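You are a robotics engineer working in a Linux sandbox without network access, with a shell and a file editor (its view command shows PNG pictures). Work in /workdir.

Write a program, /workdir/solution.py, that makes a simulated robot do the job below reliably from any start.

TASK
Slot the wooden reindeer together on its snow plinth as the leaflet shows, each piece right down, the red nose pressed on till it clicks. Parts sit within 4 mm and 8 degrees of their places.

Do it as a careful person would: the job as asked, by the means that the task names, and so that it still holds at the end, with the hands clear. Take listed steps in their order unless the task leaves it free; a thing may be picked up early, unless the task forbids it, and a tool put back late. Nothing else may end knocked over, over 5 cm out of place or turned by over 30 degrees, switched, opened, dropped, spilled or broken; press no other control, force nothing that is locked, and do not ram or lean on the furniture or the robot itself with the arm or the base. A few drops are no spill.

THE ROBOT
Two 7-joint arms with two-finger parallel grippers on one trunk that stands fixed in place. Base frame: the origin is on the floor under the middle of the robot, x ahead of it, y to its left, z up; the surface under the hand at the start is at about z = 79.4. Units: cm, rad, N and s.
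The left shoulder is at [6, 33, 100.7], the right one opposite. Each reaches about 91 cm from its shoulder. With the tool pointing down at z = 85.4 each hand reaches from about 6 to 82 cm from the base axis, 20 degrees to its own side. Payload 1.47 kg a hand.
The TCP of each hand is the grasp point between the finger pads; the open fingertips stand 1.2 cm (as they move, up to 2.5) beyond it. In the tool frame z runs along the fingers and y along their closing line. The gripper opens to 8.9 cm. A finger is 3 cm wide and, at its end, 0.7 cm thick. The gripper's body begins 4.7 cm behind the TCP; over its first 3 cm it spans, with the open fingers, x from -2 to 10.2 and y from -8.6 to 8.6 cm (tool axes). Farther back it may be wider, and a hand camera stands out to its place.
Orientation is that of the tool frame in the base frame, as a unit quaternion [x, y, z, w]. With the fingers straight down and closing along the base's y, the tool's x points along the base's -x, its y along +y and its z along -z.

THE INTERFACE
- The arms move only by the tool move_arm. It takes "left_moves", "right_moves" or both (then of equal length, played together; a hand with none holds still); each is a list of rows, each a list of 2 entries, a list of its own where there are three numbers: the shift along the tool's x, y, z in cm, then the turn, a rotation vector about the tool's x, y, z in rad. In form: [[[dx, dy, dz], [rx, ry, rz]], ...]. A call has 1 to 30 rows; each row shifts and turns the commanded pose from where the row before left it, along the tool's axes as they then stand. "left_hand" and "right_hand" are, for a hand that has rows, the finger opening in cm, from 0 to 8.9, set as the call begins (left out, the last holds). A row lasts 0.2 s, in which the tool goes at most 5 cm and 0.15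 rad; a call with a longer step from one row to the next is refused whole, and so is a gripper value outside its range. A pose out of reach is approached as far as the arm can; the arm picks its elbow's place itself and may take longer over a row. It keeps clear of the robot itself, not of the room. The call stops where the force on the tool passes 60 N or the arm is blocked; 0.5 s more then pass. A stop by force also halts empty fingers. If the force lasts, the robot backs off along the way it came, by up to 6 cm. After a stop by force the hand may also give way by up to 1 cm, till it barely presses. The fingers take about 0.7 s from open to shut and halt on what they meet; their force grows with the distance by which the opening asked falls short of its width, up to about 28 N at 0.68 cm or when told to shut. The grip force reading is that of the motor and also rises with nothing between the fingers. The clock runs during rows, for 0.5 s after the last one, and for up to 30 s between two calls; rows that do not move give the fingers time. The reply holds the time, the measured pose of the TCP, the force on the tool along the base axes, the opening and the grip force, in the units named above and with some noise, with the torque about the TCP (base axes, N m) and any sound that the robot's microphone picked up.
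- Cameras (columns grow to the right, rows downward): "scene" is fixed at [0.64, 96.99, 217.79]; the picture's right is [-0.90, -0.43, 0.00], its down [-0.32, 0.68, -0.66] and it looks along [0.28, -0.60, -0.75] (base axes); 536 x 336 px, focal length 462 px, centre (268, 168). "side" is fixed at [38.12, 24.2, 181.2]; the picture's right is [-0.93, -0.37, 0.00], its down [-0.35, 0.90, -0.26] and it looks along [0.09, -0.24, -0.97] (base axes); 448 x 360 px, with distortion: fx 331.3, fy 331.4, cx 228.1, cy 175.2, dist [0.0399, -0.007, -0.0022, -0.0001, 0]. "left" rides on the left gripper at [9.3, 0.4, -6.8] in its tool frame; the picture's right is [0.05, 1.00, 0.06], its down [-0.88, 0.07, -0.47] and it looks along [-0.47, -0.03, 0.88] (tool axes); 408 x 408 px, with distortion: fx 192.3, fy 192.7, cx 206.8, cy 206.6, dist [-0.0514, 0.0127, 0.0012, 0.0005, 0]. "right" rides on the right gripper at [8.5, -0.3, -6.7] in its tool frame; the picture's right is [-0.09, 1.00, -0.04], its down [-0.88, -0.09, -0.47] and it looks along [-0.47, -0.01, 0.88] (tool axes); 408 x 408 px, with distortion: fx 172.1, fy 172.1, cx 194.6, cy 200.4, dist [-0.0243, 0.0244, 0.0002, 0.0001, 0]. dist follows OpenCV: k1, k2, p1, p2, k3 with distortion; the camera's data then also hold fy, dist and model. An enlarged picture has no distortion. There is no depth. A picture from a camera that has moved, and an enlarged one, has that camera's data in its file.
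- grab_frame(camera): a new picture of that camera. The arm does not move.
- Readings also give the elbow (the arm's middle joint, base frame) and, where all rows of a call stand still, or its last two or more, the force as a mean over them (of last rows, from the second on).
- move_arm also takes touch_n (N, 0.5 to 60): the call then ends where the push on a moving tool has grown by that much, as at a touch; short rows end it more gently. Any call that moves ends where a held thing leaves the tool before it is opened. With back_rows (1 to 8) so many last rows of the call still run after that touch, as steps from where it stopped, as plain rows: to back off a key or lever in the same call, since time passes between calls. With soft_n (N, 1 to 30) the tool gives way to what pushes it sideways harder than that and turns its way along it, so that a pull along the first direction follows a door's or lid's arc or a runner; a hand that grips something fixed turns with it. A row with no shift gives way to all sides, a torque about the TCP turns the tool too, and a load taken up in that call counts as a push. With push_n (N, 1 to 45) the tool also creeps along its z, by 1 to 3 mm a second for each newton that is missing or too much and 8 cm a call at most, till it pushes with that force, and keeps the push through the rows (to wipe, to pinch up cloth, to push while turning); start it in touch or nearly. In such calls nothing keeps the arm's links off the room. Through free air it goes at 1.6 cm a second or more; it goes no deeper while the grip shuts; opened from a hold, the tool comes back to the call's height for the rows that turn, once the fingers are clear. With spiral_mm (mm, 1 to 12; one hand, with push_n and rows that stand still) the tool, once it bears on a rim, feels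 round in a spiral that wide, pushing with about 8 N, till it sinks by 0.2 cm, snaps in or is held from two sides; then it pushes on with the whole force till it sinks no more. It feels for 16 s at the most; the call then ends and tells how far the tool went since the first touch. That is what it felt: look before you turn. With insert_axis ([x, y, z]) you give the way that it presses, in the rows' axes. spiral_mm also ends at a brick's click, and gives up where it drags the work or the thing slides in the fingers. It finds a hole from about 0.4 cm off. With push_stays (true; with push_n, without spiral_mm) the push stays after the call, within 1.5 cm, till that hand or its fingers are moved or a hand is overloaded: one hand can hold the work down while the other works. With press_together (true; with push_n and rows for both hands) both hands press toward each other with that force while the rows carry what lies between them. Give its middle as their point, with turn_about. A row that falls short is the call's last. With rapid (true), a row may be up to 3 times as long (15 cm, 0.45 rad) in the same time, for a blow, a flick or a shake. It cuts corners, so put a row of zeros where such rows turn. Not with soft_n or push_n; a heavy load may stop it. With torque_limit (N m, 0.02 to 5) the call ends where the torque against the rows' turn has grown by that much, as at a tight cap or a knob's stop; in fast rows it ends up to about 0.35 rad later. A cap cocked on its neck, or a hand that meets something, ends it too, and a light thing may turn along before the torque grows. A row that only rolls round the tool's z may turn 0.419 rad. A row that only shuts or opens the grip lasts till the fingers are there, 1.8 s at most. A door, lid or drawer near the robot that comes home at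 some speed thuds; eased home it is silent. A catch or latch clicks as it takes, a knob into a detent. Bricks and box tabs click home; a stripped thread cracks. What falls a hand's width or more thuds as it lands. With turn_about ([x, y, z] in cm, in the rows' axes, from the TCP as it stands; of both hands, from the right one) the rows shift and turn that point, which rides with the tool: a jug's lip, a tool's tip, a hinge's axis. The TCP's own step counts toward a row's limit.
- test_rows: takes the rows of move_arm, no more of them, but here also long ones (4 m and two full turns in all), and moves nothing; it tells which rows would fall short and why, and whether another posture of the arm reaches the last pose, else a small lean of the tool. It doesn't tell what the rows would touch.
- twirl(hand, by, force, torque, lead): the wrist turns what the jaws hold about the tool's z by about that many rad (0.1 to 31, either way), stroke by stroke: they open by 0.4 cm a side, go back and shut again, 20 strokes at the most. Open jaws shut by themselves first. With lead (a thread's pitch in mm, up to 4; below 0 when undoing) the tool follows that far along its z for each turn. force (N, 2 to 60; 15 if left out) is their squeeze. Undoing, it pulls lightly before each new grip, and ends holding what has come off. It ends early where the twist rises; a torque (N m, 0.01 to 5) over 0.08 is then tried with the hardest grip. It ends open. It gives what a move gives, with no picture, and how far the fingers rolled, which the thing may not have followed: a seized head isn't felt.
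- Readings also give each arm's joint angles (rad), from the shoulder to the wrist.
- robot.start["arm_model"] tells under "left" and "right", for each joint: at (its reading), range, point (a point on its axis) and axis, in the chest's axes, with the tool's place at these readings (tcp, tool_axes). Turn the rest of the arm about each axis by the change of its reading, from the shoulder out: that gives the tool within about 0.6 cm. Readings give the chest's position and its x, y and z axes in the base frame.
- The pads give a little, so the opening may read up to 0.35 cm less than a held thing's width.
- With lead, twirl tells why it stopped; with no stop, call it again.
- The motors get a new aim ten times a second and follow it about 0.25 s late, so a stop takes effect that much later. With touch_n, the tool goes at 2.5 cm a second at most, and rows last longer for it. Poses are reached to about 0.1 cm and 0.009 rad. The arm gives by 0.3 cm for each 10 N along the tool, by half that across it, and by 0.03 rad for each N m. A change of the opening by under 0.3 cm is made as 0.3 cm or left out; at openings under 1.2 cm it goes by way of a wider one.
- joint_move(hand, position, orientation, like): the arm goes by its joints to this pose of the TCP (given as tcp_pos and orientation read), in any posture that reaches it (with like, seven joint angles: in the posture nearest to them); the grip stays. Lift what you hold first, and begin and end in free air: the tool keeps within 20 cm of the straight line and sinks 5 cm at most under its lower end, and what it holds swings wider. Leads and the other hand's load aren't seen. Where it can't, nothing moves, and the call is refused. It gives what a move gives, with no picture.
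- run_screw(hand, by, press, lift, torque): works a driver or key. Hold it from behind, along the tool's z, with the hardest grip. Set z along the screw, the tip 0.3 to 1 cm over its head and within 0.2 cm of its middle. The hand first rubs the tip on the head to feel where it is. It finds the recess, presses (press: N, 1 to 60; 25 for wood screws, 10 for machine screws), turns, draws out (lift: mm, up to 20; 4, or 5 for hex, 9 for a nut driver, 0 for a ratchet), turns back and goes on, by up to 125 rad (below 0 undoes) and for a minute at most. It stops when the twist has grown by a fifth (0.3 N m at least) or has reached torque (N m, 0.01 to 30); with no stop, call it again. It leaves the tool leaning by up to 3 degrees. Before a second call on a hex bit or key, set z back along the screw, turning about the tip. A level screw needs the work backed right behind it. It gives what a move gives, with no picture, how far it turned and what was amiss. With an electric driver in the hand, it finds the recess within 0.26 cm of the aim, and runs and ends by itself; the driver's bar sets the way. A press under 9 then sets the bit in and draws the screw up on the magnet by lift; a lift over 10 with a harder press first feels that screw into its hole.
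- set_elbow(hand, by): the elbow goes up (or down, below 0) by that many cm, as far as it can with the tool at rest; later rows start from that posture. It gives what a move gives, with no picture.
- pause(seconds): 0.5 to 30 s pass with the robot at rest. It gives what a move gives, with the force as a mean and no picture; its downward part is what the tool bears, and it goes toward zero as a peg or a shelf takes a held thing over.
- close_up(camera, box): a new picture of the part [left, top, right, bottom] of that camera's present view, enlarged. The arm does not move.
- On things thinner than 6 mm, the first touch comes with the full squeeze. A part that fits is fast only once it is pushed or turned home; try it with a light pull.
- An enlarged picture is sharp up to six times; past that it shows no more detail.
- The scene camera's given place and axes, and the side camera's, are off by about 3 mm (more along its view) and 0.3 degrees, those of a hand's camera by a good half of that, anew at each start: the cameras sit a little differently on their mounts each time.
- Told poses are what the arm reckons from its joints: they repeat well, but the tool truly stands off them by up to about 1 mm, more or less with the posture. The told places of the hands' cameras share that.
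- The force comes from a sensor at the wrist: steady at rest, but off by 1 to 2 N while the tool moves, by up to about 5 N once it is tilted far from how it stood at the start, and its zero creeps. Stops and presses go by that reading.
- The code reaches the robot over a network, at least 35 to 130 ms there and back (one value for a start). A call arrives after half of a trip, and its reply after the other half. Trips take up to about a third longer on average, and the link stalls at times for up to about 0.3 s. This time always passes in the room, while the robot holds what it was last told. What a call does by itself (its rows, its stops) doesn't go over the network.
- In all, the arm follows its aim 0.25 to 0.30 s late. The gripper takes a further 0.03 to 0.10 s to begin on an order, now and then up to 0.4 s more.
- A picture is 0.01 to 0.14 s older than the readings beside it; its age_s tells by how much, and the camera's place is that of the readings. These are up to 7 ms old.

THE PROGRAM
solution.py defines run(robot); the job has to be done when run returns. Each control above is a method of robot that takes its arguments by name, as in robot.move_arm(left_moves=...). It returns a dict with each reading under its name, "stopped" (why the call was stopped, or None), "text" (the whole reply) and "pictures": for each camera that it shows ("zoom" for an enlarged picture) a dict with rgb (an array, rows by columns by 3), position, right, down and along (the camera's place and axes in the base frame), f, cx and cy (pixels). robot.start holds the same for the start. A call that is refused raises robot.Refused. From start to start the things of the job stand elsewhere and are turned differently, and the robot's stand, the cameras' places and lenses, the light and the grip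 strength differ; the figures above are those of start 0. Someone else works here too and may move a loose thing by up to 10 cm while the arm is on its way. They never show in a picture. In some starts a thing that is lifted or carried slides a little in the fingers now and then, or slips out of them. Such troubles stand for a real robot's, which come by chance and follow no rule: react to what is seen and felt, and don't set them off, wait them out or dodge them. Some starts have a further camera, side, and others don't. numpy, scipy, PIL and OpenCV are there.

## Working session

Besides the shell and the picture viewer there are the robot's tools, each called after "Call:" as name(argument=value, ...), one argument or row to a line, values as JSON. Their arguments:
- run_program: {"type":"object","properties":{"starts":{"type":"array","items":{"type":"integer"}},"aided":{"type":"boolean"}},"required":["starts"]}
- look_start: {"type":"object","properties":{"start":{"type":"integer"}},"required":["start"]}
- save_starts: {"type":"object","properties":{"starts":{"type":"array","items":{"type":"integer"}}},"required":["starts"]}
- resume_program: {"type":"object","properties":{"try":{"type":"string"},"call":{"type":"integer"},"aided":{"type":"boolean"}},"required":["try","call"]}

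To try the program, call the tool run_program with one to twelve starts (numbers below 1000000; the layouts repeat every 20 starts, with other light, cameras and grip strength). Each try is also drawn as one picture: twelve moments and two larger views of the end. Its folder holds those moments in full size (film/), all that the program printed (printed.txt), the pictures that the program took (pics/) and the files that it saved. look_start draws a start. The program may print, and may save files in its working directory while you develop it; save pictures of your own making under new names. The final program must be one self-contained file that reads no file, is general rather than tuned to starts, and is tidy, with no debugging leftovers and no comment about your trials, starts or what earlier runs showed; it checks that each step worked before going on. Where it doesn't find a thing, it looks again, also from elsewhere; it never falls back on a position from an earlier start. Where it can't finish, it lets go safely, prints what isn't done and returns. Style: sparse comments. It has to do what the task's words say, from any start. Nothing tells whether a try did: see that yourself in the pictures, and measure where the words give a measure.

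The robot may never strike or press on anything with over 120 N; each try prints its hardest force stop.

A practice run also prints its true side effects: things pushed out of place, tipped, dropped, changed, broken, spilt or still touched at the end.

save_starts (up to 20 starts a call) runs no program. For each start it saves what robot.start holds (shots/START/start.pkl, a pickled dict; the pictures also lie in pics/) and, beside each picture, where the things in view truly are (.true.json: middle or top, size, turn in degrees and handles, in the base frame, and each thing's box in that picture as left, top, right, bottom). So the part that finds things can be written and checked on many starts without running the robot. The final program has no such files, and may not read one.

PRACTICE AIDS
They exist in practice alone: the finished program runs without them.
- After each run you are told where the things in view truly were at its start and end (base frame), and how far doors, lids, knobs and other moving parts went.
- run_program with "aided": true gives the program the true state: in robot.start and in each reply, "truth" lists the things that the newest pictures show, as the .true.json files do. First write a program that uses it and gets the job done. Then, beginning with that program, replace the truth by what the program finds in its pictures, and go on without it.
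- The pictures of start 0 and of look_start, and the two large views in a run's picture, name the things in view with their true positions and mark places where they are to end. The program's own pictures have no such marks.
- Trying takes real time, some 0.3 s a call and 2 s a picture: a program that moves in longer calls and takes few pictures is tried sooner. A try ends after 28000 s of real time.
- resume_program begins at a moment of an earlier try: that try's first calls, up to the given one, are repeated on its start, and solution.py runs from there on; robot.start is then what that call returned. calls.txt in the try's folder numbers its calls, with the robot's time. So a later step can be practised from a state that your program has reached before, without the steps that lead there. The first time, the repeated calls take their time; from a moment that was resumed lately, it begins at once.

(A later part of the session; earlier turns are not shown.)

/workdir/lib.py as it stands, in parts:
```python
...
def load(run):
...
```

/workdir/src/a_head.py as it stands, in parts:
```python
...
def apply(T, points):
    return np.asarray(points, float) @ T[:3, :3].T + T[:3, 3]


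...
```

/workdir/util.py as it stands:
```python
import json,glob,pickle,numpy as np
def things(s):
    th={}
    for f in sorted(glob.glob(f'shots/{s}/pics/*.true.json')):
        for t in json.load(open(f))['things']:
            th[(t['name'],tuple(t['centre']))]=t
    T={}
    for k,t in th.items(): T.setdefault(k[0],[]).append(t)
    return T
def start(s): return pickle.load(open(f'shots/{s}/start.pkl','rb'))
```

```bash
cd /workdir && cat src/e_model.py src/g_fit.py | head -450
```

```text
# The holders on the board: place in the board's axes and length.
HOLDERS = [(-19, 5.5, 7.8), (-31, 5.5, 7.8), (22.25, 5.5, 17.9), (-19, -4, 6.0), (-31, -4, 6.0), (-25, -13.5, 6.8),
           (17, -14.5, 4.0), (31, -14.5, 4.4), (25, -5, 4.4)]
PEG, CLEARING = np.array([7.0, -13.5, 0.8]), np.array([-4.0, -12.5, 0.0])
HOLDER_WIDE, HOLDER_HIGH = 2.1, 1.2
BOARD = (-37.0, 39.0, -19.0, 10.0)
BOARD_THICK = 0.9
ZONES, MIDDLE_ZONE = [(-36, -14, -16, 9), (4, 37, -20, 8)], (-14, 14, -22, 8)
OUTER_ZONES = [(4, 37, 2, 22), (-36, 4, 2, 22), (30, 50, -24, 12), (-52, -30, -24, 12)]
SEARCH_ORDER = ['body', 'legs', 'legs', 'antlers', 'saddle', 'nose', 'rib', 'rib', 'ears', 'tail']

# The leaflet's steps: the part, its place on what bears it, and how far above that the two meet and their slots mesh.
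Step = namedtuple('Step', 'name kind x z entry mesh')
STEPS = [Step('front legs', 'legs', LEG_X, 0.6, 1.2, 1.2), Step('hind legs', 'legs', -LEG_X, 0.6, 1.2, 1.2),
         Step('body', 'body', 0.0, 7.8, 4.0, 2.0), Step('nose', 'nose', 13.4, 10.42, 0.9, 0.9),
         Step('front rib', 'rib', 2.6, 0.4, 4.8, 2.0), Step('hind rib', 'rib', -2.6, 0.4, 4.6, 1.8),
         Step('saddle', 'saddle', 0.0, 0.4, 4.6, 1.8), Step('tail', 'tail', -7.2, 2.6, 2.45, 1.25),
         Step('ears', 'ears', 7.0, 9.2, 2.5, 1.3), Step('antlers', 'antlers', 9.3, 9.0, 2.7, 1.3)]


def mirrored(half):
    return list(half) + [(-x, z) for x, z in reversed(half) if x > 0]


def rectangle(x, y, length, width):
    return [(x + a * length / 2, y + b * width / 2) for a, b in ((-1, -1), (1, -1), (1, 1), (-1, 1))]


class Plate:
    """Outlines (the first one anticlockwise, holes clockwise) drawn out along a third axis."""

    CELL = 0.02
    dark_cut, slack = 1, 1.0

    def __init__(self, loops, thick=THICK, lying=False, spacing=0.16):
        self.loops = [np.array(loop, float) for loop in loops]
        self.half = thick / 2
        self.frame = pose([0, 0, self.half]) if lying else pose(R=rot([np.pi / 2, 0, 0]))
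        self.low = np.r_[self.loops[0].min(0), -self.half]
        self.high = np.r_[self.loops[0].max(0), self.half]
        points, tangents = [], []
        for loop in self.loops:
            for a, b in zip(loop, np.roll(loop, -1, 0)):
                n = max(1, int(round(np.linalg.norm(b - a) / spacing)))
                points.append(a + np.outer((np.arange(n) + 0.5) / n, b - a))
                tangents.append(np.tile(unit(b - a), (n, 1)))
        self.points, self.tangents = np.vstack(points), np.vstack(tangents)
        self.normals = self.tangents[:, ::-1] * [1, -1]
        self.origin = self.low[:2] - 0.1
        self.mask = np.zeros(np.ceil((self.high[:2] + 0.1 - self.origin) / self.CELL).astype(int)[::-1], np.uint8)
        cv2.fillPoly(self.mask, [np.round((v - self.origin) / self.CELL).astype(np.int32) for v in self.loops], 1)
        depth = cv2.distanceTransform(self.mask, cv2.DIST_L2, 3)[7::15, 7::15] * self.CELL
        cells = np.argwhere(depth > 0)
        self.area = (cells[:, ::-1] * 15 + 7) * self.CELL + self.origin
        self.inner = self.area[depth[depth > 0] > 0.2]
        self.corners = self.on_faces(self.loops[0])
        self.surface = self.on_faces(np.vstack([self.loops[0], self.points[::2], self.inner[::5]]))

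    def on_faces(self, flat):
        return np.vstack([np.c_[flat, np.full(len(flat), sign * self.half)] for sign in (-1, 1)])

    @staticmethod
    def shadows(corners):
        """Polygons that cover the plate in a picture, from its corners' pixels."""
        a, b = np.split(corners, 2)
        return [a, b, *np.stack([a, b, np.roll(b, 1, 0), np.roll(a, 1, 0)], 1)]

    def covers(self, points):
        cell = ((points[..., :2] - self.origin) / self.CELL + 0.5).astype(int)
        rows, columns = self.mask.shape
        return self.mask[np.clip(cell[..., 1], 0, rows - 1), np.clip(cell[..., 0], 0, columns - 1)] > 0

    def hides(self, eye, points):
        """Which points the plate hides from the eye, all in the plate's axes."""
        way = unit(eye - points)
        near, far = box_span(points, way, self.low, self.high)
        near = np.maximum(near, 0.0)
        hit = far > near + 0.02
        steps = near[hit, None] + (far - near)[hit, None] * np.linspace(0.02, 0.98, 20)
        hit[hit] = self.covers(points[hit, None] + steps[..., None] * way[hit, None]).any(1)
        return hit

    def face_points(self, eye):
        flat = self.inner[::max(1, len(self.inner) // 150)]
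        return np.c_[flat, np.full(len(flat), np.sign(eye[2]) * (self.half + 0.02))]

    def edges(self, eye):
        """Edge points facing the eye: place, tangent, outward way, whether the face (not the cut) lies inside."""
        cut = ((eye[:2] - self.points) * self.normals).sum(1) > 0
        found = []
        for sign in (-1, 1):
            face = sign * eye[2] > self.half + 0.05 * np.linalg.norm(eye - (self.low + self.high) / 2)
            keep = cut | face
            zero = np.zeros(keep.sum())
            out = np.c_[self.normals[keep], zero] if face else np.c_[zero, zero, zero + sign]
            found.append((np.c_[self.points[keep], zero + sign * self.half], np.c_[self.tangents[keep], zero],
                          out, zero + face, np.c_[self.normals[keep], zero + sign]))
        loop = self.loops[0]
        before, after = unit(loop - np.roll(loop, 1, 0)), unit(np.roll(loop, -1, 0) - loop)
        shown = [((eye[:2] - loop) * t[:, ::-1] * [1, -1]).sum(1) > 0 for t in (before, after)]
        keep = (shown[0] != shown[1]) & (before[:, 0] * after[:, 1] > before[:, 1] * after[:, 0])
        zero = np.zeros(keep.sum())
        out = np.where(shown[0][:, None], before, -after)[keep]
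        for level in (-0.5, 0.0, 0.5):
            found.append((np.c_[loop[keep], zero + level * self.half], np.c_[zero, zero, zero + 1],
                          np.c_[out, zero], zero, np.c_[unit(before - after)[keep], zero]))
        return [np.concatenate(column) for column in zip(*found)]


class Ball:
    """The nose, with the mouth of its hole at the origin. It answers the same questions as a plate."""

    dark_cut, slack = 0, 1.7
    frame = np.eye(4)
    centre = UP * NOSE_FLAT
    low, high = centre - NOSE_RADIUS, centre + NOSE_RADIUS

    def __init__(self):
        self.ways = spiral(80)
        self.points = self.corners = self.surface = np.maximum(self.centre + NOSE_RADIUS * self.ways, [-9, -9, 0])

    @staticmethod
    def shadows(corners):
        return [cv2.convexHull(corners)]

    def hides(self, eye, points):
        way, towards = unit(eye - points), self.centre - points
        return ((towards * way).sum(1) > 0.12) & (np.linalg.norm(np.cross(towards, way), axis=1) < NOSE_RADIUS)

    def face_points(self, eye):
        facing = self.ways @ unit(eye - self.centre)
        return self.surface[(facing > 0.4) & (facing < 0.85) & (self.surface[:, 2] > 0.1)]

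    def edges(self, eye):
        sight = unit(eye - self.centre)
        angles = np.linspace(0, 2 * np.pi, 48, endpoint=False)
        out = np.c_[np.cos(angles), np.sin(angles)] @ pointing(sight, np.cross(sight, [1.0, 0.1, 0.0]))[:, :2].T
        out = out[out[:, 2] * NOSE_RADIUS > 0.05 - NOSE_FLAT]
        return [self.centre + NOSE_RADIUS * out, np.cross(sight, out), out, np.ones(len(out)), out]


def box_span(points, way, low, high):
    way = np.where(np.abs(way) < 1e-9, 1e-9, way)
    a, b = (low - points) / way, (high - points) / way
    return np.minimum(a, b).max(-1), np.maximum(a, b).min(-1)


def holder(length):
    plate = Plate([rectangle(0, 0, length, HOLDER_WIDE), rectangle(0, 0, length - 1.3, 0.8)[::-1]], HOLDER_HIGH, True, 0.3)
    plate.dark_cut = 0
    return plate


def make_plates():
    plates = {name: Plate([mirrored(half)]) for name, half in HALF_OUTLINES.items()}
    plates['body'], plates['nose'] = Plate([BODY_OUTLINE]), Ball()
    angles = np.linspace(0, 2 * np.pi, 96, endpoint=False)
    holes = [rectangle(a * LEG_X, b * HOLE_Y, 0.8, 1.5)[::-1] for a in (-1, 1) for b in (-1, 1)]
    plates['plinth'] = Plate([np.c_[10.8 * np.cos(angles), 6 * np.sin(angles)]] + holes, PLINTH_HIGH, True)
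    plates['board'] = Plate([[(BOARD[i], BOARD[j]) for i, j in ((0, 2), (1, 2), (1, 3), (0, 3))]], BOARD_THICK, True, 0.3)
    plates['board'].frame = pose(-UP * BOARD_THICK / 2)
    return plates


class Thing:
    """A plate at a pose. `stretch` (level, upright) is shared by the whole kit."""

    def __init__(self, kind, plate, stretch, T=None):
        self.kind, self.plate, self.stretch, self.T = kind, plate, stretch, T

    @property
    def scale(self):
        return self.stretch[[0, 0, 1]]

    @property
    def shaping(self):
        return np.diag(np.r_[self.scale, 1]) @ self.plate.frame

    @property
    def A(self):
        return self.T @ self.shaping

    def at(self, points):
        return apply(self.T, np.asarray(points, float) * self.scale)

    @property
    def middle(self):
        return apply(self.A, (self.plate.low + self.plate.high) / 2)

    def outline(self):
        return apply(self.A, self.plate.corners)

    def cloud(self):
        return apply(self.A, self.plate.surface)

    def overlap(self, other):
        """The share of this plate that lies within another."""
        points = apply(inverse(other.A) @ self.A, np.pad(self.plate.inner, ((0, 0), (0, 1))))
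        return np.mean(other.plate.covers(points) & (np.abs(points[:, 2]) < other.plate.half))

    def hides(self, eye, points):
        back = inverse(self.A)
        return self.plate.hides(apply(back, eye), apply(back, points))


def fingertip(opening):
    """How far the fingertips stand beyond the TCP."""
    return np.interp(opening, [0, 2.5, 4.5, 6.5, 8.9], [2.5, 2.5, 2.35, 2.0, 1.2])


def hand_boxes(opening):
    """The hand as boxes (low corner, high corner) in the tool's axes."""
    w, tip = opening / 2, fingertip(opening)
    boxes = [((-2.4, -5.3, -8), (2.4, 5.3, -4.5)), ((-3.9, -5.5, -30), (3.9, 5.5, -8)),
             ((-5.0, -2.0, -11), (0, 2.0, -6.0)), ((3, -0.9, -12), (8, 0.9, -7.8)),
             ((7.2, -2.0, -10.8), (11.8, 2.0, -5.6))]
    finger = [(1.35, 0.7, 0, 4.0), (1.55, 0.7, 0.2, 4.0), (0.95, 1.25, 0.9, 4.0), (1.6, 1.7, 3.9, 7.5),
              (1.0, 2.9, 4.7, 7.5), (1.0, 4.1, 5.6, 8.0), (1.0, min(5.4, 8.6 - w), 6.5, 9.5)]
    for half, thick, start, end in finger:
        boxes += [((-half, w, tip - end), (half, w + thick, tip - start)),
                  ((-half, -w - thick, tip - end), (half, -w, tip - start))]
    return np.array(boxes)


def hand_points(opening, across=2):
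    shares = np.stack(np.meshgrid(np.linspace(0, 1, across), [0, 0.5, 1], [0, 0.35, 0.7, 1]), -1).reshape(-1, 1, 3)
    boxes = hand_boxes(opening)
    return (boxes[:, 0] + shares * (boxes[:, 1] - boxes[:, 0])).reshape(-1, 3)


def hand_hides(T, opening, eye, points):
    points = apply(inverse(T), points)
    way = apply(inverse(T), eye) - points
    length = np.linalg.norm(way, axis=1)
    boxes = hand_boxes(opening)[:, :, None]
    near, far = box_span(points, way / length[:, None], boxes[:, 0] - [0.15, 0.03, 0.15],
                         boxes[:, 1] + [0.15, 0.03, 0.15])
    return ((far > np.maximum(near, 0)) & (far < length - 3)).any(0)


def hand_clearance(T, opening, points):
    points = apply(inverse(T), points)
    points = points[(np.abs(points - [3, 0, -12]) < [11, 11, 17]).all(1)]
    if not len(points):
        return 2.0
    boxes = hand_boxes(opening)[:, :, None]
    gap = np.maximum(boxes[:, 0] - points, points - boxes[:, 1])
    return min(2.0, (np.linalg.norm(np.maximum(gap, 0), axis=2) + np.minimum(gap.max(2), 0)).min())


def hand_lowest(T, opening):
    boxes = hand_boxes(opening)
    return T[2, 3] + (boxes * T[2, :3]).min(1).sum(1).min()


# ---------------------------------------------------------------- fitting shapes to pictures

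def sample(image, pixels):
    pixels = np.asarray(pixels, np.float32)
    grid = pixels.reshape(len(pixels), -1, 2)
    values = cv2.remap(image, grid[..., 0], grid[..., 1], cv2.INTER_LINEAR, borderMode=cv2.BORDER_REPLICATE)
    return values.reshape(pixels.shape[:-1] + image.shape[2:])


def ramp(value, zero, one):
    return np.clip((value - zero) / (one - zero), 0, 1)


def tint(rgb):
    """Brightness, red over green and green over blue, as logarithms."""
    log = np.log(rgb + 10.0)
    return np.stack([np.log(rgb.mean(-1) + 10.0), log[..., 0] - log[..., 1], log[..., 1] - log[..., 2]], -1)


def in_sight(picture, points, things):
    eye = picture.T[:3, 3]
    seen = picture.inside(picture.project(points), 3)
    for thing in things:
        seen[seen] = ~thing.hides(eye, points[seen])
    for T, opening in picture.hands:
        seen[seen] = ~hand_hides(T, opening, eye, points[seen])
    return seen


class Trace:
    """The edges of one thing in one picture."""

    def __init__(self, picture, thing, things):
        self.picture, self.thing = picture, thing
        plate, A = thing.plate, thing.A
        eye = apply(inverse(A), picture.T[:3, 3])
        self.pixel = max((thing.middle - picture.T[:3, 3]) @ picture.T[:3, 2], 5.0) / picture.f
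        points, tangents, outward, face, clear = plate.edges(eye)
        seen = in_sight(picture, apply(A, points + 0.06 * clear), things)
        across = points * [1, 1, -1]
        self.points, self.tangents, self.outward = points, tangents, outward
        pixels, normals = self.lines()
        band = ((picture.project(apply(A, across)) - pixels) * normals).sum(1)
        # contrast: 1 where the dark cut lies inside, -1 where it lies outside, 0 where only the face shows
        contrast = np.where(face > 0, np.where(band > 1.0, -1, 0), 1) * plate.dark_cut
        seen &= (face > 0) | (np.abs(band) > 2.5) | (tangents[:, 2] > 0.5)
        # edges that run toward the eye are thinned out in step with their foreshortening
        seen &= np.arange(len(seen)) * 0.618 % 1 < np.linalg.norm(np.cross(tangents, unit(eye - points)), axis=1)
        self.points, self.tangents, self.outward = points[seen], tangents[seen], outward[seen]
        self.contrast, self.count = contrast[seen], int(seen.sum())
        self.weight, self.found, self.normals = np.zeros(self.count), pixels[seen], normals[seen]
        inner = plate.face_points(eye)
        self.inner = inner[in_sight(picture, apply(A, inner), things)]

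    def lines(self):
        A, project = self.thing.A, self.picture.project
        pixels = project(apply(A, self.points))
        normals = unit(project(apply(A, self.points + 0.01 * self.tangents)) - pixels)[:, ::-1] * [1, -1]
        away = project(apply(A, self.points + 0.01 * self.outward)) - pixels
        return pixels, normals * np.where((normals * away).sum(1) < 0, -1, 1)[:, None]

    def search(self, reach):
        """Looks for each edge point within `reach` cm of where it is expected."""
        pixels, self.normals = self.lines()
        grain = max(1.0, 0.035 / self.pixel)
        reach = max(reach / self.pixel, 2.5 * grain)
        offsets = grain * np.arange(-np.ceil(reach / grain) - 3, np.ceil(reach / grain) + 3.1, 0.5)
        image = self.picture.smooth
        profile = sample(image, pixels[:, None] + offsets[:, None] * self.normals[:, None])
        slope = 2 * gaussian_filter1d(profile, 1.2, axis=1, order=1)
        contrast = self.contrast[:, None]
        colourful = np.sqrt(slope.mean(2) ** 2 + 6 * slope.var(2))
        slope = np.where(contrast == 0, colourful, contrast * slope.mean(2))
        inside, outside = np.roll(profile, 4, 1), np.roll(profile, -4, 1)
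        step = contrast * np.log((outside.max(2) + 6) / (inside.max(2) + 6))
        likely = np.where(contrast == 0, 1.0, ramp(step, -0.1, 0.5))
        if self.thing.kind == 'nose':
            likely = ramp(tint(inside)[..., 1] - tint(outside)[..., 1], 0.04, 0.3)
        elif len(self.inner) >= 4:
            colour = np.median(tint(sample(image, self.picture.project(apply(self.thing.A, self.inner)))), axis=0)
            spread = np.r_[0.8, 0.12 + 0.35 * np.abs(colour[1:])]
            like = np.exp(-0.5 * (((tint(inside) - colour) / spread) ** 2).sum(2))
            likely = likely * np.where(contrast <= 0, like, 1.0)
        peak = (slope > np.roll(slope, 1, 1)) & (slope >= np.roll(slope, -1, 1)) & (np.abs(offsets) <= reach)
        merit = peak * likely * np.sqrt(ramp(slope / (profile.mean(2) + 25), 0.02, 0.16))
        k = np.clip((merit * np.exp(-0.7 * (offsets / reach) ** 2)).argmax(1), 1, len(offsets) - 2)
        n = np.arange(self.count)
        a, b, c = slope[n, k - 1], slope[n, k], slope[n, k + 1]
        offset = offsets[k] + 0.25 * grain * np.clip((c - a) / np.maximum(2 * b - a - c, 1e-6), -1, 1)
        self.found, self.weight = pixels + offset[:, None] * self.normals, merit[n, k]

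    def misses(self):
        pixels = self.picture.project(apply(self.thing.A, self.points))
        return ((pixels - self.found) * self.normals).sum(1) * self.pixel

    def hits(self):
        return (np.abs(self.misses()) < max(0.06, 1.1 * self.pixel) * self.thing.plate.slack) & (self.weight > 0.2)


def pose_knob(things, spread, frame=None):
    """Lets things move as one, in the axes of the first; spread holds the expected size of each of six changes."""
    base = things[0].T.copy() if frame is None else frame
    offsets = [inverse(base) @ thing.T for thing in things]

    def put(x):
        moved = base @ pose(x[:3], rot(x[3:]))
        for thing, offset in zip(things, offsets):
            thing.T = moved @ offset
    return put, np.array(spread, float)


def nudges(count, scope):
    """Small changes of pose, spread evenly within the scope, the least ones first."""
    index = np.arange(count)[:, None]
    shares = (2 * (index * np.sqrt([2, 7, 3, 11, 5, 13]) % 1) - 1) * np.minimum(5 * index / count, 1)
    return np.array([pose(share[:3] * scope[:3], rot(share[3:] * np.abs(share[3:]) * scope[3:])) for share in shares])


def stretch_knob(stretch, spread):
    base = stretch.copy()

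    def put(x):
        stretch[:] = base + x
    return put, np.array(spread, float)


def mount_knob(arm):
    def put(x):
        arm.correction = pose(x[:3], rot(x[3:]))
    return put, np.array([0.2, 0.2, 0.25, 0.003, 0.003, 0.003])


def place_knob(picture, spread=0.06):
    """The arm's own error at the moment of one picture."""
    def put(x):
        picture.offset = x
    return put, np.full(3, spread)


def fit(pictures, targets, things, knobs, reaches=(0.5, 0.3, 0.15, 0.08)):
    """Turns the knobs until the targets' edges lie on those in the pictures. Returns the traces."""
    spread = np.concatenate([s for _, s in knobs])
    cuts = np.cumsum([len(s) for _, s in knobs])[:-1]
    x, traces = np.zeros(len(spread)), []

    def misses(values):
        for (put, _), part in zip(knobs, np.split(values * spread, cuts)):
            put(part)
        return np.concatenate([trace.misses() for trace in traces])

    for reach in reaches:
        traces = [Trace(picture, target, things) for picture in pictures for target in targets]
        traces = [trace for trace in traces if trace.count >= 5]
        if not traces:
            break
        for trace in traces:
            trace.search(reach)
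        trust = np.concatenate([t.weight * min(1, 50 / t.count) / (0.03 ** 2 + t.pixel ** 2) for t in traces])
        width = np.concatenate([np.full(t.count, max(reach / 4, 0.8 * t.pixel)) for t in traces])
        base = misses(x)
        J = np.column_stack([(misses(x + step) - base) / 0.01 if s else 0 * base
                             for step, s in zip(0.01 * np.eye(len(x)), spread)])
        change = np.zeros(len(x))
        for ease in (3, 2, 1.4, 1, 1, 1):
            w = trust / (1 + ((base + J @ change) / (ease * width)) ** 2) ** 1.5
            change = -np.linalg.solve(J.T @ (J * w[:, None]) + np.eye(len(x)), J.T @ (w * base) + x)
        x = x + change
        misses(x)
    return traces


def agreement(traces, thing=None, least=20):
    """The share of a thing's expected edges that the pictures show."""
    traces = [trace for trace in traces if thing in (None, trace.thing)]
    return sum(trace.hits().sum() for trace in traces) / max(least, sum(trace.count for trace in traces))
```

```bash
cd /workdir && cat > /tmp/mc.py <<'E'
import numpy as np
from scipy.spatial.transform import Rotation as R
rng=np.random.default_rng(0)
n=20000
t=np.radians(rng.uniform(45,103,n)); p=rng.uniform(0,2*np.pi,n)
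h0=np.c_[np.sin(t)*np.cos(p),np.sin(t)*np.sin(p),-np.cos(t)]
for ang in (1.2,1.6,2.0,2.4):
  for d in (0,0.6,1.0,1.4,1.7,2.1,2.5):
    h=h0.copy(); hid=np.ones(n,bool); out=[]
    for k in range(3):
        w=np.array([np.cos(d*k),np.sin(d*k),0])
        h=R.from_rotvec(np.cross([0,0,1],w)*ang).apply(h)
        hid&=h[:,2]<0.3; out.append(round(hid.mean(),2))
    print(ang,d,out)
E
python3 /tmp/mc.py; sed -n '/1130.3/,$p' runs/039_start135/notes.txt | grep -E "put down|TROUBLE|LOST|PLINTH|down " | cut -c1-200 | head -20; grep -nE "put down|TROUBLE|LOST" runs/039_start135/notes.txt | cut -c1-200; free -m; nproc
```

```text
1.2 0 [np.float64(0.66), np.float64(0.52), np.float64(0.17)]
1.2 0.6 [np.float64(0.66), np.float64(0.48), np.float64(0.27)]
1.2 1.0 [np.float64(0.66), np.float64(0.45), np.float64(0.32)]
1.2 1.4 [np.float64(0.66), np.float64(0.44), np.float64(0.39)]
1.2 1.7 [np.float64(0.66), np.float64(0.44), np.float64(0.43)]
1.2 2.1 [np.float64(0.66), np.float64(0.49), np.float64(0.47)]
1.2 2.5 [np.float64(0.66), np.float64(0.56), np.float64(0.52)]
1.6 0 [np.float64(0.6), np.float64(0.3), np.float64(0.1)]
1.6 0.6 [np.float64(0.6), np.float64(0.31), np.float64(0.2)]
1.6 1.0 [np.float64(0.6), np.float64(0.32), np.float64(0.27)]
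1.6 1.4 [np.float64(0.6), np.float64(0.34), np.float64(0.33)]
1.6 1.7 [np.float64(0.6), np.float64(0.36), np.float64(0.35)]
1.6 2.1 [np.float64(0.6), np.float64(0.4), np.float64(0.36)]
1.6 2.5 [np.float64(0.6), np.float64(0.49), np.float64(0.43)]
2.0 0 [np.float64(0.57), np.float64(0.13), np.float64(0.13)]
2.0 0.6 [np.float64(0.57), np.float64(0.17), np.float64(0.17)]
2.0 1.0 [np.float64(0.57), np.float64(0.22), np.float64(0.22)]
2.0 1.4 [np.float64(0.57), np.float64(0.27), np.float64(0.24)]
2.0 1.7 [np.float64(0.57), np.float64(0.3), np.float64(0.26)]
2.0 2.1 [np.float64(0.57), np.float64(0.37), np.float64(0.31)]
2.0 2.5 [np.float64(0.57), np.float64(0.46), np.float64(0.39)]
2.4 0 [np.float64(0.54), np.float64(0.16), np.float64(0.14)]
2.4 0.6 [np.float64(0.54), np.float64(0.18), np.float64(0.15)]
2.4 1.0 [np.float64(0.54), np.float64(0.21), np.float64(0.17)]
2.4 1.4 [np.float64(0.54), np.float64(0.25), np.float64(0.2)]
2.4 1.7 [np.float64(0.54), np.float64(0.31), np.float64(0.25)]
2.4 2.1 [np.float64(0.54), np.float64(0.38), np.float64(0.31)]
2.4 2.5 [np.float64(0.54), np.float64(0.45), np.float64(0.39)]
1155.6 TROUBLE the nose would not stand on its hole
1343.5 put down nose (array([0., 0., 1.]), array([ 0.,  0., -1.]))
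1411.1 TROUBLE the nose would not stand on its hole
1598.8 put down nose (array([-0., -0.,  1.]), array([ 0.,  0., -1.]))
1673.8 TROUBLE the nose would not stand on its hole
1845.6 put down nose (array([0., 0., 1.]), array([ 0.,  0., -1.]))
1948.8 TROUBLE the nose would not stand on its hole
2198.3 TROUBLE the nose would not stand on its hole
172: 407.5 TROUBLE the nose did not go in
173: 407.5 put down nose None
208: 471.3 put down nose (array([0., 0., 1.]), array([ 0.,  0., -1.]))
251: 616.8 LOST nose is not in its place [11.29 -1.39 19.62]
252: 616.8 TROUBLE the nose is not in its place
285: 672.8 put down nose (array([ 0.15, -0.01,  0.99]), array([ 0.15, -0.01, -0.99]))
307: 745.7 put down nose (array([ 0., -0.,  1.]), array([-0.,  0., -1.]))
347: 893.5 LOST nose is not in its place [11.26 -1.45 19.86]
348: 893.5 TROUBLE the nose is not in its place
380: 950.0 put down nose (array([-0.,  0.,  1.]), array([ 0.29, -0.04, -0.96]))
443:1155.6 TROUBLE the nose would not stand on its hole
520:1343.5 put down nose (array([0., 0., 1.]), array([ 0.,  0., -1.]))
539:1411.1 TROUBLE the nose would not stand on its hole
616:1598.8 put down nose (array([-0., -0.,  1.]), array([ 0.,  0., -1.]))
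636:1673.8 TROUBLE the nose would not stand on its hole
705:1845.6 put down nose (array([0., 0., 1.]), array([ 0.,  0., -1.]))
734:1948.8 TROUBLE the nose would not stand on its hole
829:2198.3 TROUBLE the nose would not stand on its hole
               total        used        free      shared  buff/cache   available
Mem:            3983         363        3232          13         620        3619
Swap:              0           0           0
2
```

```bash
cd /workdir && cat t4.py | head -60; cat ed.py; python3 - <<'E'
import pickle,cv2
d=pickle.load(open('runs/039_start143/log.pkl','rb'))
import collections
print(len(d['log']), collections.Counter(cv2.imdecode(l['jpg'],1).shape for l in d['log']))
print([(i,f['tag']) for i,f in enumerate(d['fits']) if f['tag']=='search'])
E
grep -h END runs/039*/notes.txt; dmesg 2>/dev/null | tail -5; cat /sys/fs/cgroup/memory.events 2>/dev/null; cat /sys/fs/cgroup/memory.peak 2>/dev/null
```

```text
from lib import *
import lib
def off(p): return ''
lib.off=off
class FakeRobot:
    def __init__(s,n): s.start=start(n)
def rebuild(run,k,n=None):
    n=int(run.split('start')[1])%20 if n is None else n
    d,P=load(run);F,pics,th,tg=scene(d,P,k)
    b=Builder(FakeRobot(n));b.stretch[:]=F['stretch']
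    F0=d['fits'][0];lv=lambda T:pose(T[:3,3],pointing(UP,T[:3,0]));b.board.T=lv(F0['things'][0][1]);b.plinth.T=lv(th[0].T)
    b.holders=[Thing('holder',t.plate,b.stretch,t.T) for t in th if t.kind=='holder']
    for t in th[10:]:
        p=next(p for p in b.parts if p.kind==t.kind and p.T is None);p.T=t.T
    b.truth=F['truth']
    return b,pics
def prebuild(b,n):
    for step in STEPS[len(b.built):n]:
        part=next(p for p in b.loose if p.kind==step.kind);part.T=b.seat(step);b.built[part]=inverse(b.plinth.T)@part.T
def sub(f,*pairs):
    f='src/'+f+'.py' if '.' not in f else f
    s=open(f).read()
    for a,b in zip(pairs[::2],pairs[1::2]):
        assert s.count(a)==1,(f,s.count(a),a)
        s=s.replace(a,b)
    open(f,'w').write(s)
def span(f,a,b,new):
    f='src/'+f+'.py' if '.' not in f else f
    s=open(f).read();i=s.index(a);j=s.index(b,i+1) if b else len(s)
    open(f,'w').write(s[:i]+new+s[j:])
206 Counter({(408, 408, 3): 206})
[(20, 'search'), (64, 'search'), (115, 'search'), (154, 'search')]
 599.7 END cpu 68 s, 409 MB
 603.7 END cpu 78 s, 387 MB
 622.7 END cpu 107 s, 424 MB
 617.6 END cpu 71 s, 434 MB
 677.9 END cpu 59 s, 431 MB
2203.4 END cpu 261 s, 1066 MB
 617.1 END cpu 66 s, 465 MB
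 700.7 END cpu 82 s, 429 MB
 708.5 END cpu 75 s, 446 MB
 582.2 END cpu 64 s, 453 MB
1108.2 END cpu 149 s, 612 MB
```

```bash
cd /workdir && for r in 039_start128 036_start120; do ls -la runs/$r | head -20; cat runs/$r/printed.txt | tail -5; tail -5 runs/$r/notes.txt | cut -c1-200; tail -4 runs/$r/calls.txt | cut -c1-200; ls runs/$r/pics | tail -4; done
```

```text
total 1756
drwxr-xr-x   4 agent agent    4096 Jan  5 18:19 .
drwxr-xr-x 115 agent agent    4096 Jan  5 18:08 ..
-rw-r--r--   1 agent agent    8949 Jan  1  1970 calls.txt
drwxr-xr-x   2 agent agent    4096 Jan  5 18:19 film
-rw-r--r--   1 agent agent 1613695 Jan  1  1970 film.png
-rw-r--r--   1 agent agent   23933 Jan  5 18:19 notes.txt
drwxr-xr-x   2 agent agent   12288 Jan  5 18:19 pics
-rw-r--r--   1 agent agent       0 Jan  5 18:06 printed.txt
-rw-r--r--   1 agent agent  118723 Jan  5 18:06 solution.py
 609.4 view left 0 [-14.18 -30.65  32.49] [ 0.08  0.16 -0.98] [-1.25  0.48  2.23  1.85 -0.53  1.69 -2.07]
 612.2 view left 0 [-38.5  -30.65  32.49] [ 0.1  -0.12 -0.99] [-1.81  1.16  2.39  2.1  -0.7   1.8  -2.04]
 612.2 confirm antlers #108 0.0 [] [ 0.  0.  0. -0.  0. -0.]
 612.2 confirm ears #109 0.0 [] [ 0.  0.  0. -0. -0. -0.]
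 612.2 confirm tail #110 0.0 [] [ 0.  0.  0. -0.  0.  0.]
426 609.5 s close_up
427 609.6 s test_rows
428 612.2 s move_arm
429 612.3 s close_up
468_zoom.json
468_zoom.png
471_zoom.json
471_zoom.png
total 1760
drwxr-xr-x   4 agent agent    4096 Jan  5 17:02 .
drwxr-xr-x 115 agent agent    4096 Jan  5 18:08 ..
-rw-r--r--   1 agent agent    3870 Jan  1  1970 calls.txt
drwxr-xr-x   2 agent agent    4096 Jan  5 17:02 film
-rw-r--r--   1 agent agent 1647153 Jan  1  1970 film.png
-rw-r--r--   1 agent agent   13648 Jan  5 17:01 notes.txt
drwxr-xr-x   2 agent agent    4096 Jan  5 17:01 pics
-rw-r--r--   1 agent agent       0 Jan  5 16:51 printed.txt
-rw-r--r--   1 agent agent  113007 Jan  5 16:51 solution.py
 412.6 confirm nose #87 0.0 [] [-0.  0.  0.  0.  0. -0.]
 412.6 confirm rib #88 0.9 [71] [-0.02 -0.02 -0.   -0.13 -0.   -0.26]
 412.6 confirm rib #89 0.92 [65, 144, 142] [-0.01 -0.04  0.01 -0.1   0.02 -0.37]
 412.6 confirm ears #90 0.0 [] [ 0.  0. -0. -0.  0. -0.]
 412.6 confirm tail #91 0.0 [] [0. 0. 0. 0. 0. 0.]
186 410.3 s close_up
187 410.4 s test_rows
188 412.6 s move_arm
189 412.7 s close_up
214_zoom.json
214_zoom.png
217_zoom.json
217_zoom.png
```

```bash
cd /workdir && for r in 039_start128 036_start120; do grep -E "LOST|TROUBLE|search|FOUND|SEATED" runs/$r/notes.txt | cut -c1-200; echo; done; cat runs/039_start128/pics/471_zoom.json; cat lib.py; ls -la --time-style=full-iso runs/039*/notes.txt runs/036*/notes.txt
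```

```text
 129.2 SEATED front legs 0.14 0.02 0.62
 218.8 SEATED hind legs 0.08 0.01 0.4
 259.8 SEATED body 0.04 0.06 0.13
 274.4 FOUND nose 1.0 [  3.17 -17.67   0.76] y [-0.  1.  0.] z [0. 0. 1.] ('true', array([ 0.08, -0.14, -0.07]), 0)
 364.1 SEATED nose 0.03 0.06 0.0
 424.0 SEATED front rib 0.04 -0.01 0.63
 474.1 SEATED hind rib 0.03 -0.02 0.86
 494.4 LOST saddle slipped out of the fingers [-15.27  -8.26  20.31]
 494.4 TROUBLE the saddle slipped out of the fingers
 511.8 SEATED front legs 0.07 0.06 0.23
 511.8 SEATED hind legs 0.02 0.06 0.16
 511.8 SEATED body 0.05 0.07 0.72
 523.6 search saddle [-27.07  -3.07 -20.15   3.85] #95 cpu 66 s, 561 MB
 552.0 FOUND saddle 0.87 [-44.02 -15.72   2.38] y [-0.2   0.98 -0.01] z [-0.02  0.    1.  ] ('true', array([ 0.08, -0.16,  0.06]), 0)
 552.0 search saddle [-36 -14 -16   9] #99 cpu 72 s, 561 MB
 586.1 LOST saddle slipped out of the fingers [-31.65 -11.4   20.15]
 586.1 TROUBLE the saddle slipped out of the fingers
 603.4 SEATED front legs 0.07 0.07 0.24
 603.4 SEATED hind legs 0.02 0.07 0.17
 603.4 SEATED body 0.04 0.07 0.69

 130.0 SEATED front legs 0.02 0.01 0.42
 155.5 LOST legs slipped out of the fingers [-12.17   1.5   13.32]
 155.5 TROUBLE the legs slipped out of the fingers
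 167.7 search legs [-23.56   0.44 -10.58  13.42] #29
 204.1 search legs [-14  14 -22   8] #38
 240.8 search legs [-36 -14 -16   9] #47
 275.2 search legs [  4  37 -20   8] #56
 317.4 search legs [ 4 37  2 22] #65
 347.2 search legs [-36   4   2  22] #74
 380.7 search legs [ 30  50 -24  12] #83

{"position": [30.42, 34.67, 116.89], "right": [-0.4761, 0.8703, -0.1265], "down": [0.7287, 0.4709, 0.4973], "along": [0.4924, 0.1447, -0.8583], "f": 353.6, "cx": 322.9, "cy": 270.0, "age_s": 0.127}import glob,sys
NOW={}
def note(*a): print(*a)
def shot(*a): return ''
for _f in ['a_head','c_pic','b_arm']+sorted(x[4:-3] for x in glob.glob('src/[d-z]_*.py')):
    exec(compile(open(f'src/{_f}.py').read(),f'src/{_f}.py','exec'))
from util import *
import time
np.set_printoptions(precision=3,suppress=True,linewidth=200)
class FakeArm:
    def __init__(s,side): s.side=side; s.correction=np.eye(4); s.out=1 if side=='left' else -1
def load(run):
    d=pickle.load(open(glob.glob(f'runs/{run}/log.pkl')[0],'rb'))
    arms={s:FakeArm(s) for s in('left','right')};P=[]
    for z in d['log']:
        T=z['told']
        p=Picture(dict(rgb=cv2.imdecode(z['jpg'],1),position=T[:3,3],right=T[:3,0],down=T[:3,1],along=T[:3,2],f=z['f'],cx=z['centre'][0]+.5,cy=z['centre'][1]+.5))
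        p.arm=arms.get(z['side']);p.hands=z['hands'];p.tag=z['tag'];p.z=z;P.append(p)
    d['arms']=arms
    return d,P
def save(name,ims,cols=None,scale=1):
    cols=cols or len(ims);rows=[]
    for k in range(0,len(ims),cols):
        r=ims[k:k+cols];H=max(i.shape[0] for i in r)
        rows.append(np.hstack([np.pad(i,((0,H-i.shape[0]),(0,3),(0,0))) for i in r]))
    W=max(r.shape[1] for r in rows)
    im=np.vstack([np.pad(r,((0,3),(0,W-r.shape[1]),(0,0))) for r in rows])[...,::-1]
    if scale!=1: im=cv2.resize(im,None,fx=scale,fy=scale,interpolation=cv2.INTER_AREA)
    cv2.imwrite(name,im)
def draw(p,traces,k=2):
    im=cv2.resize(p.rgb,None,fx=k,fy=k,interpolation=cv2.INTER_CUBIC)
    for t in traces:
        if t.picture is not p: continue
        px=(t.lines()[0]+.5)*k-.5
        for q,h in zip(px,t.hits()): cv2.circle(im,tuple(np.round(q*16).astype(int)),12,(0,255,0) if h else (255,0,255),-1,cv2.LINE_AA,4)
    return im
NAMES={'legs':'pair of legs','rib':'reindeer rib','saddle':'red saddle','tail':'white tail','ears':'pair of ears','antlers':'pair of antlers','body':'reindeer body','nose':'red nose','plinth':'snow plinth'}
def err(t,T):
    c=min(T[NAMES[t.kind]],key=lambda x:np.linalg.norm(t.middle-x['centre']))
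    y=np.degrees(np.arctan2(t.T[1,0],t.T[0,0]))
    return (t.middle-c['centre']).round(2),round(float((y-c['yaw']+90)%180-90),1)
PL=make_plates()
def scene(d,P,k):
    F=d['fits'][k];st=F['stretch'].copy();hs=iter(HOLDERS)
    th=[Thing(kind,holder(next(hs)[2]) if kind=='holder' else PL[kind],st,T.copy()) for kind,T,_ in F['things']]
    tg=[t for t,f in zip(th,F['things']) if f[2]];pics=[]
    for n,T in F['pics']:
        p=P[n];p.arm=None;p.told=T;p.offset=np.zeros(3);pics.append(p)
    return F,pics,th,tg
def overlay(d,P,k,z=1.3):
    F,pics,th,tg=scene(d,P,k);out=[]
    for p in pics:
        tr=[t for t in(Trace(p,x,th) for x in tg) if t.count]
        for t in tr:t.search(.1)
        im=draw(p,tr,z);cv2.putText(im,'#%d'%k,(3,14),0,.5,(255,255,0),1);out.append(im)
    return out
def rectify(p,O,a,b,xr,yr,ppc=60,gamma=1.0,grid=1.0,polys=()):
    import rect as R_
    T=p.T;c=dict(rgb=p.rgb,position=T[:3,3],right=T[:3,0],down=T[:3,1],along=T[:3,2],f=p.f,cx=p.centre[0]+.5,cy=p.centre[1]+.5)
    return R_.rect(c,O,a,b,xr,yr,ppc,gamma,grid,polys)
def six(A, B):
    D = inverse(A) @ B
    return np.r_[D[:3, 3], np.degrees(rotvec(D))]
def off(p): return ''
-rw-r--r-- 1 agent agent 29881 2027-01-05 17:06:35.378164176 +0000 runs/036_start0/notes.txt
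-rw-r--r-- 1 agent agent 30003 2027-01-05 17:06:21.400397529 +0000 runs/036_start1/notes.txt
-rw-r--r-- 1 agent agent 13648 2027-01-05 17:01:51.737589155 +0000 runs/036_start120/notes.txt
-rw-r--r-- 1 agent agent 19943 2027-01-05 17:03:26.942874808 +0000 runs/036_start121/notes.txt
-rw-r--r-- 1 agent agent 19525 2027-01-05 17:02:26.800686993 +0000 runs/036_start122/notes.txt
-rw-r--r-- 1 agent agent 25188 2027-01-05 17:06:13.678140860 +0000 runs/036_start123/notes.txt
-rw-r--r-- 1 agent agent 20895 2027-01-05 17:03:08.894409194 +0000 runs/036_start124/notes.txt
-rw-r--r-- 1 agent agent 33937 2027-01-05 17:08:27.413045309 +0000 runs/036_start125/notes.txt
-rw-r--r-- 1 agent agent 22545 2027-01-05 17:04:06.576293726 +0000 runs/036_start126/notes.txt
-rw-r--r-- 1 agent agent 24796 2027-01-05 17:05:06.136855576 +0000 runs/036_start14/notes.txt
-rw-r--r-- 1 agent agent 37912 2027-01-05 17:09:07.718896086 +0000 runs/036_start20/notes.txt
-rw-r--r-- 1 agent agent 34192 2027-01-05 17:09:24.212785053 +0000 runs/036_start34/notes.txt
-rw-r--r-- 1 agent agent 23933 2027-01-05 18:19:31.421759463 +0000 runs/039_start128/notes.txt
-rw-r--r-- 1 agent agent 21125 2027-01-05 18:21:31.877763866 +0000 runs/039_start130/notes.txt
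-rw-r--r-- 1 agent agent 20930 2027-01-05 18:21:16.022782409 +0000 runs/039_start131/notes.txt
-rw-r--r-- 1 agent agent 21899 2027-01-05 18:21:21.275472736 +0000 runs/039_start132/notes.txt
-rw-r--r-- 1 agent agent 21320 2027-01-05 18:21:00.797762730 +0000 runs/039_start133/notes.txt
-rw-r--r-- 1 agent agent 25438 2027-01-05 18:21:29.745973431 +0000 runs/039_start134/notes.txt
-rw-r--r-- 1 agent agent 78117 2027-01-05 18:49:53.269826050 +0000 runs/039_start135/notes.txt
-rw-r--r-- 1 agent agent 24303 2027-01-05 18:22:22.594487671 +0000 runs/039_start136/notes.txt
-rw-r--r-- 1 agent agent 25245 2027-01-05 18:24:05.406622733 +0000 runs/039_start138/notes.txt
-rw-r--r-- 1 agent agent 26258 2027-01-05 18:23:32.806712646 +0000 runs/039_start139/notes.txt
-rw-r--r-- 1 agent agent 22661 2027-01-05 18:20:18.561761186 +0000 runs/039_start140/notes.txt
-rw-r--r-- 1 agent agent 41114 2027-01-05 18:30:43.694409493 +0000 runs/039_start143/notes.txt
```

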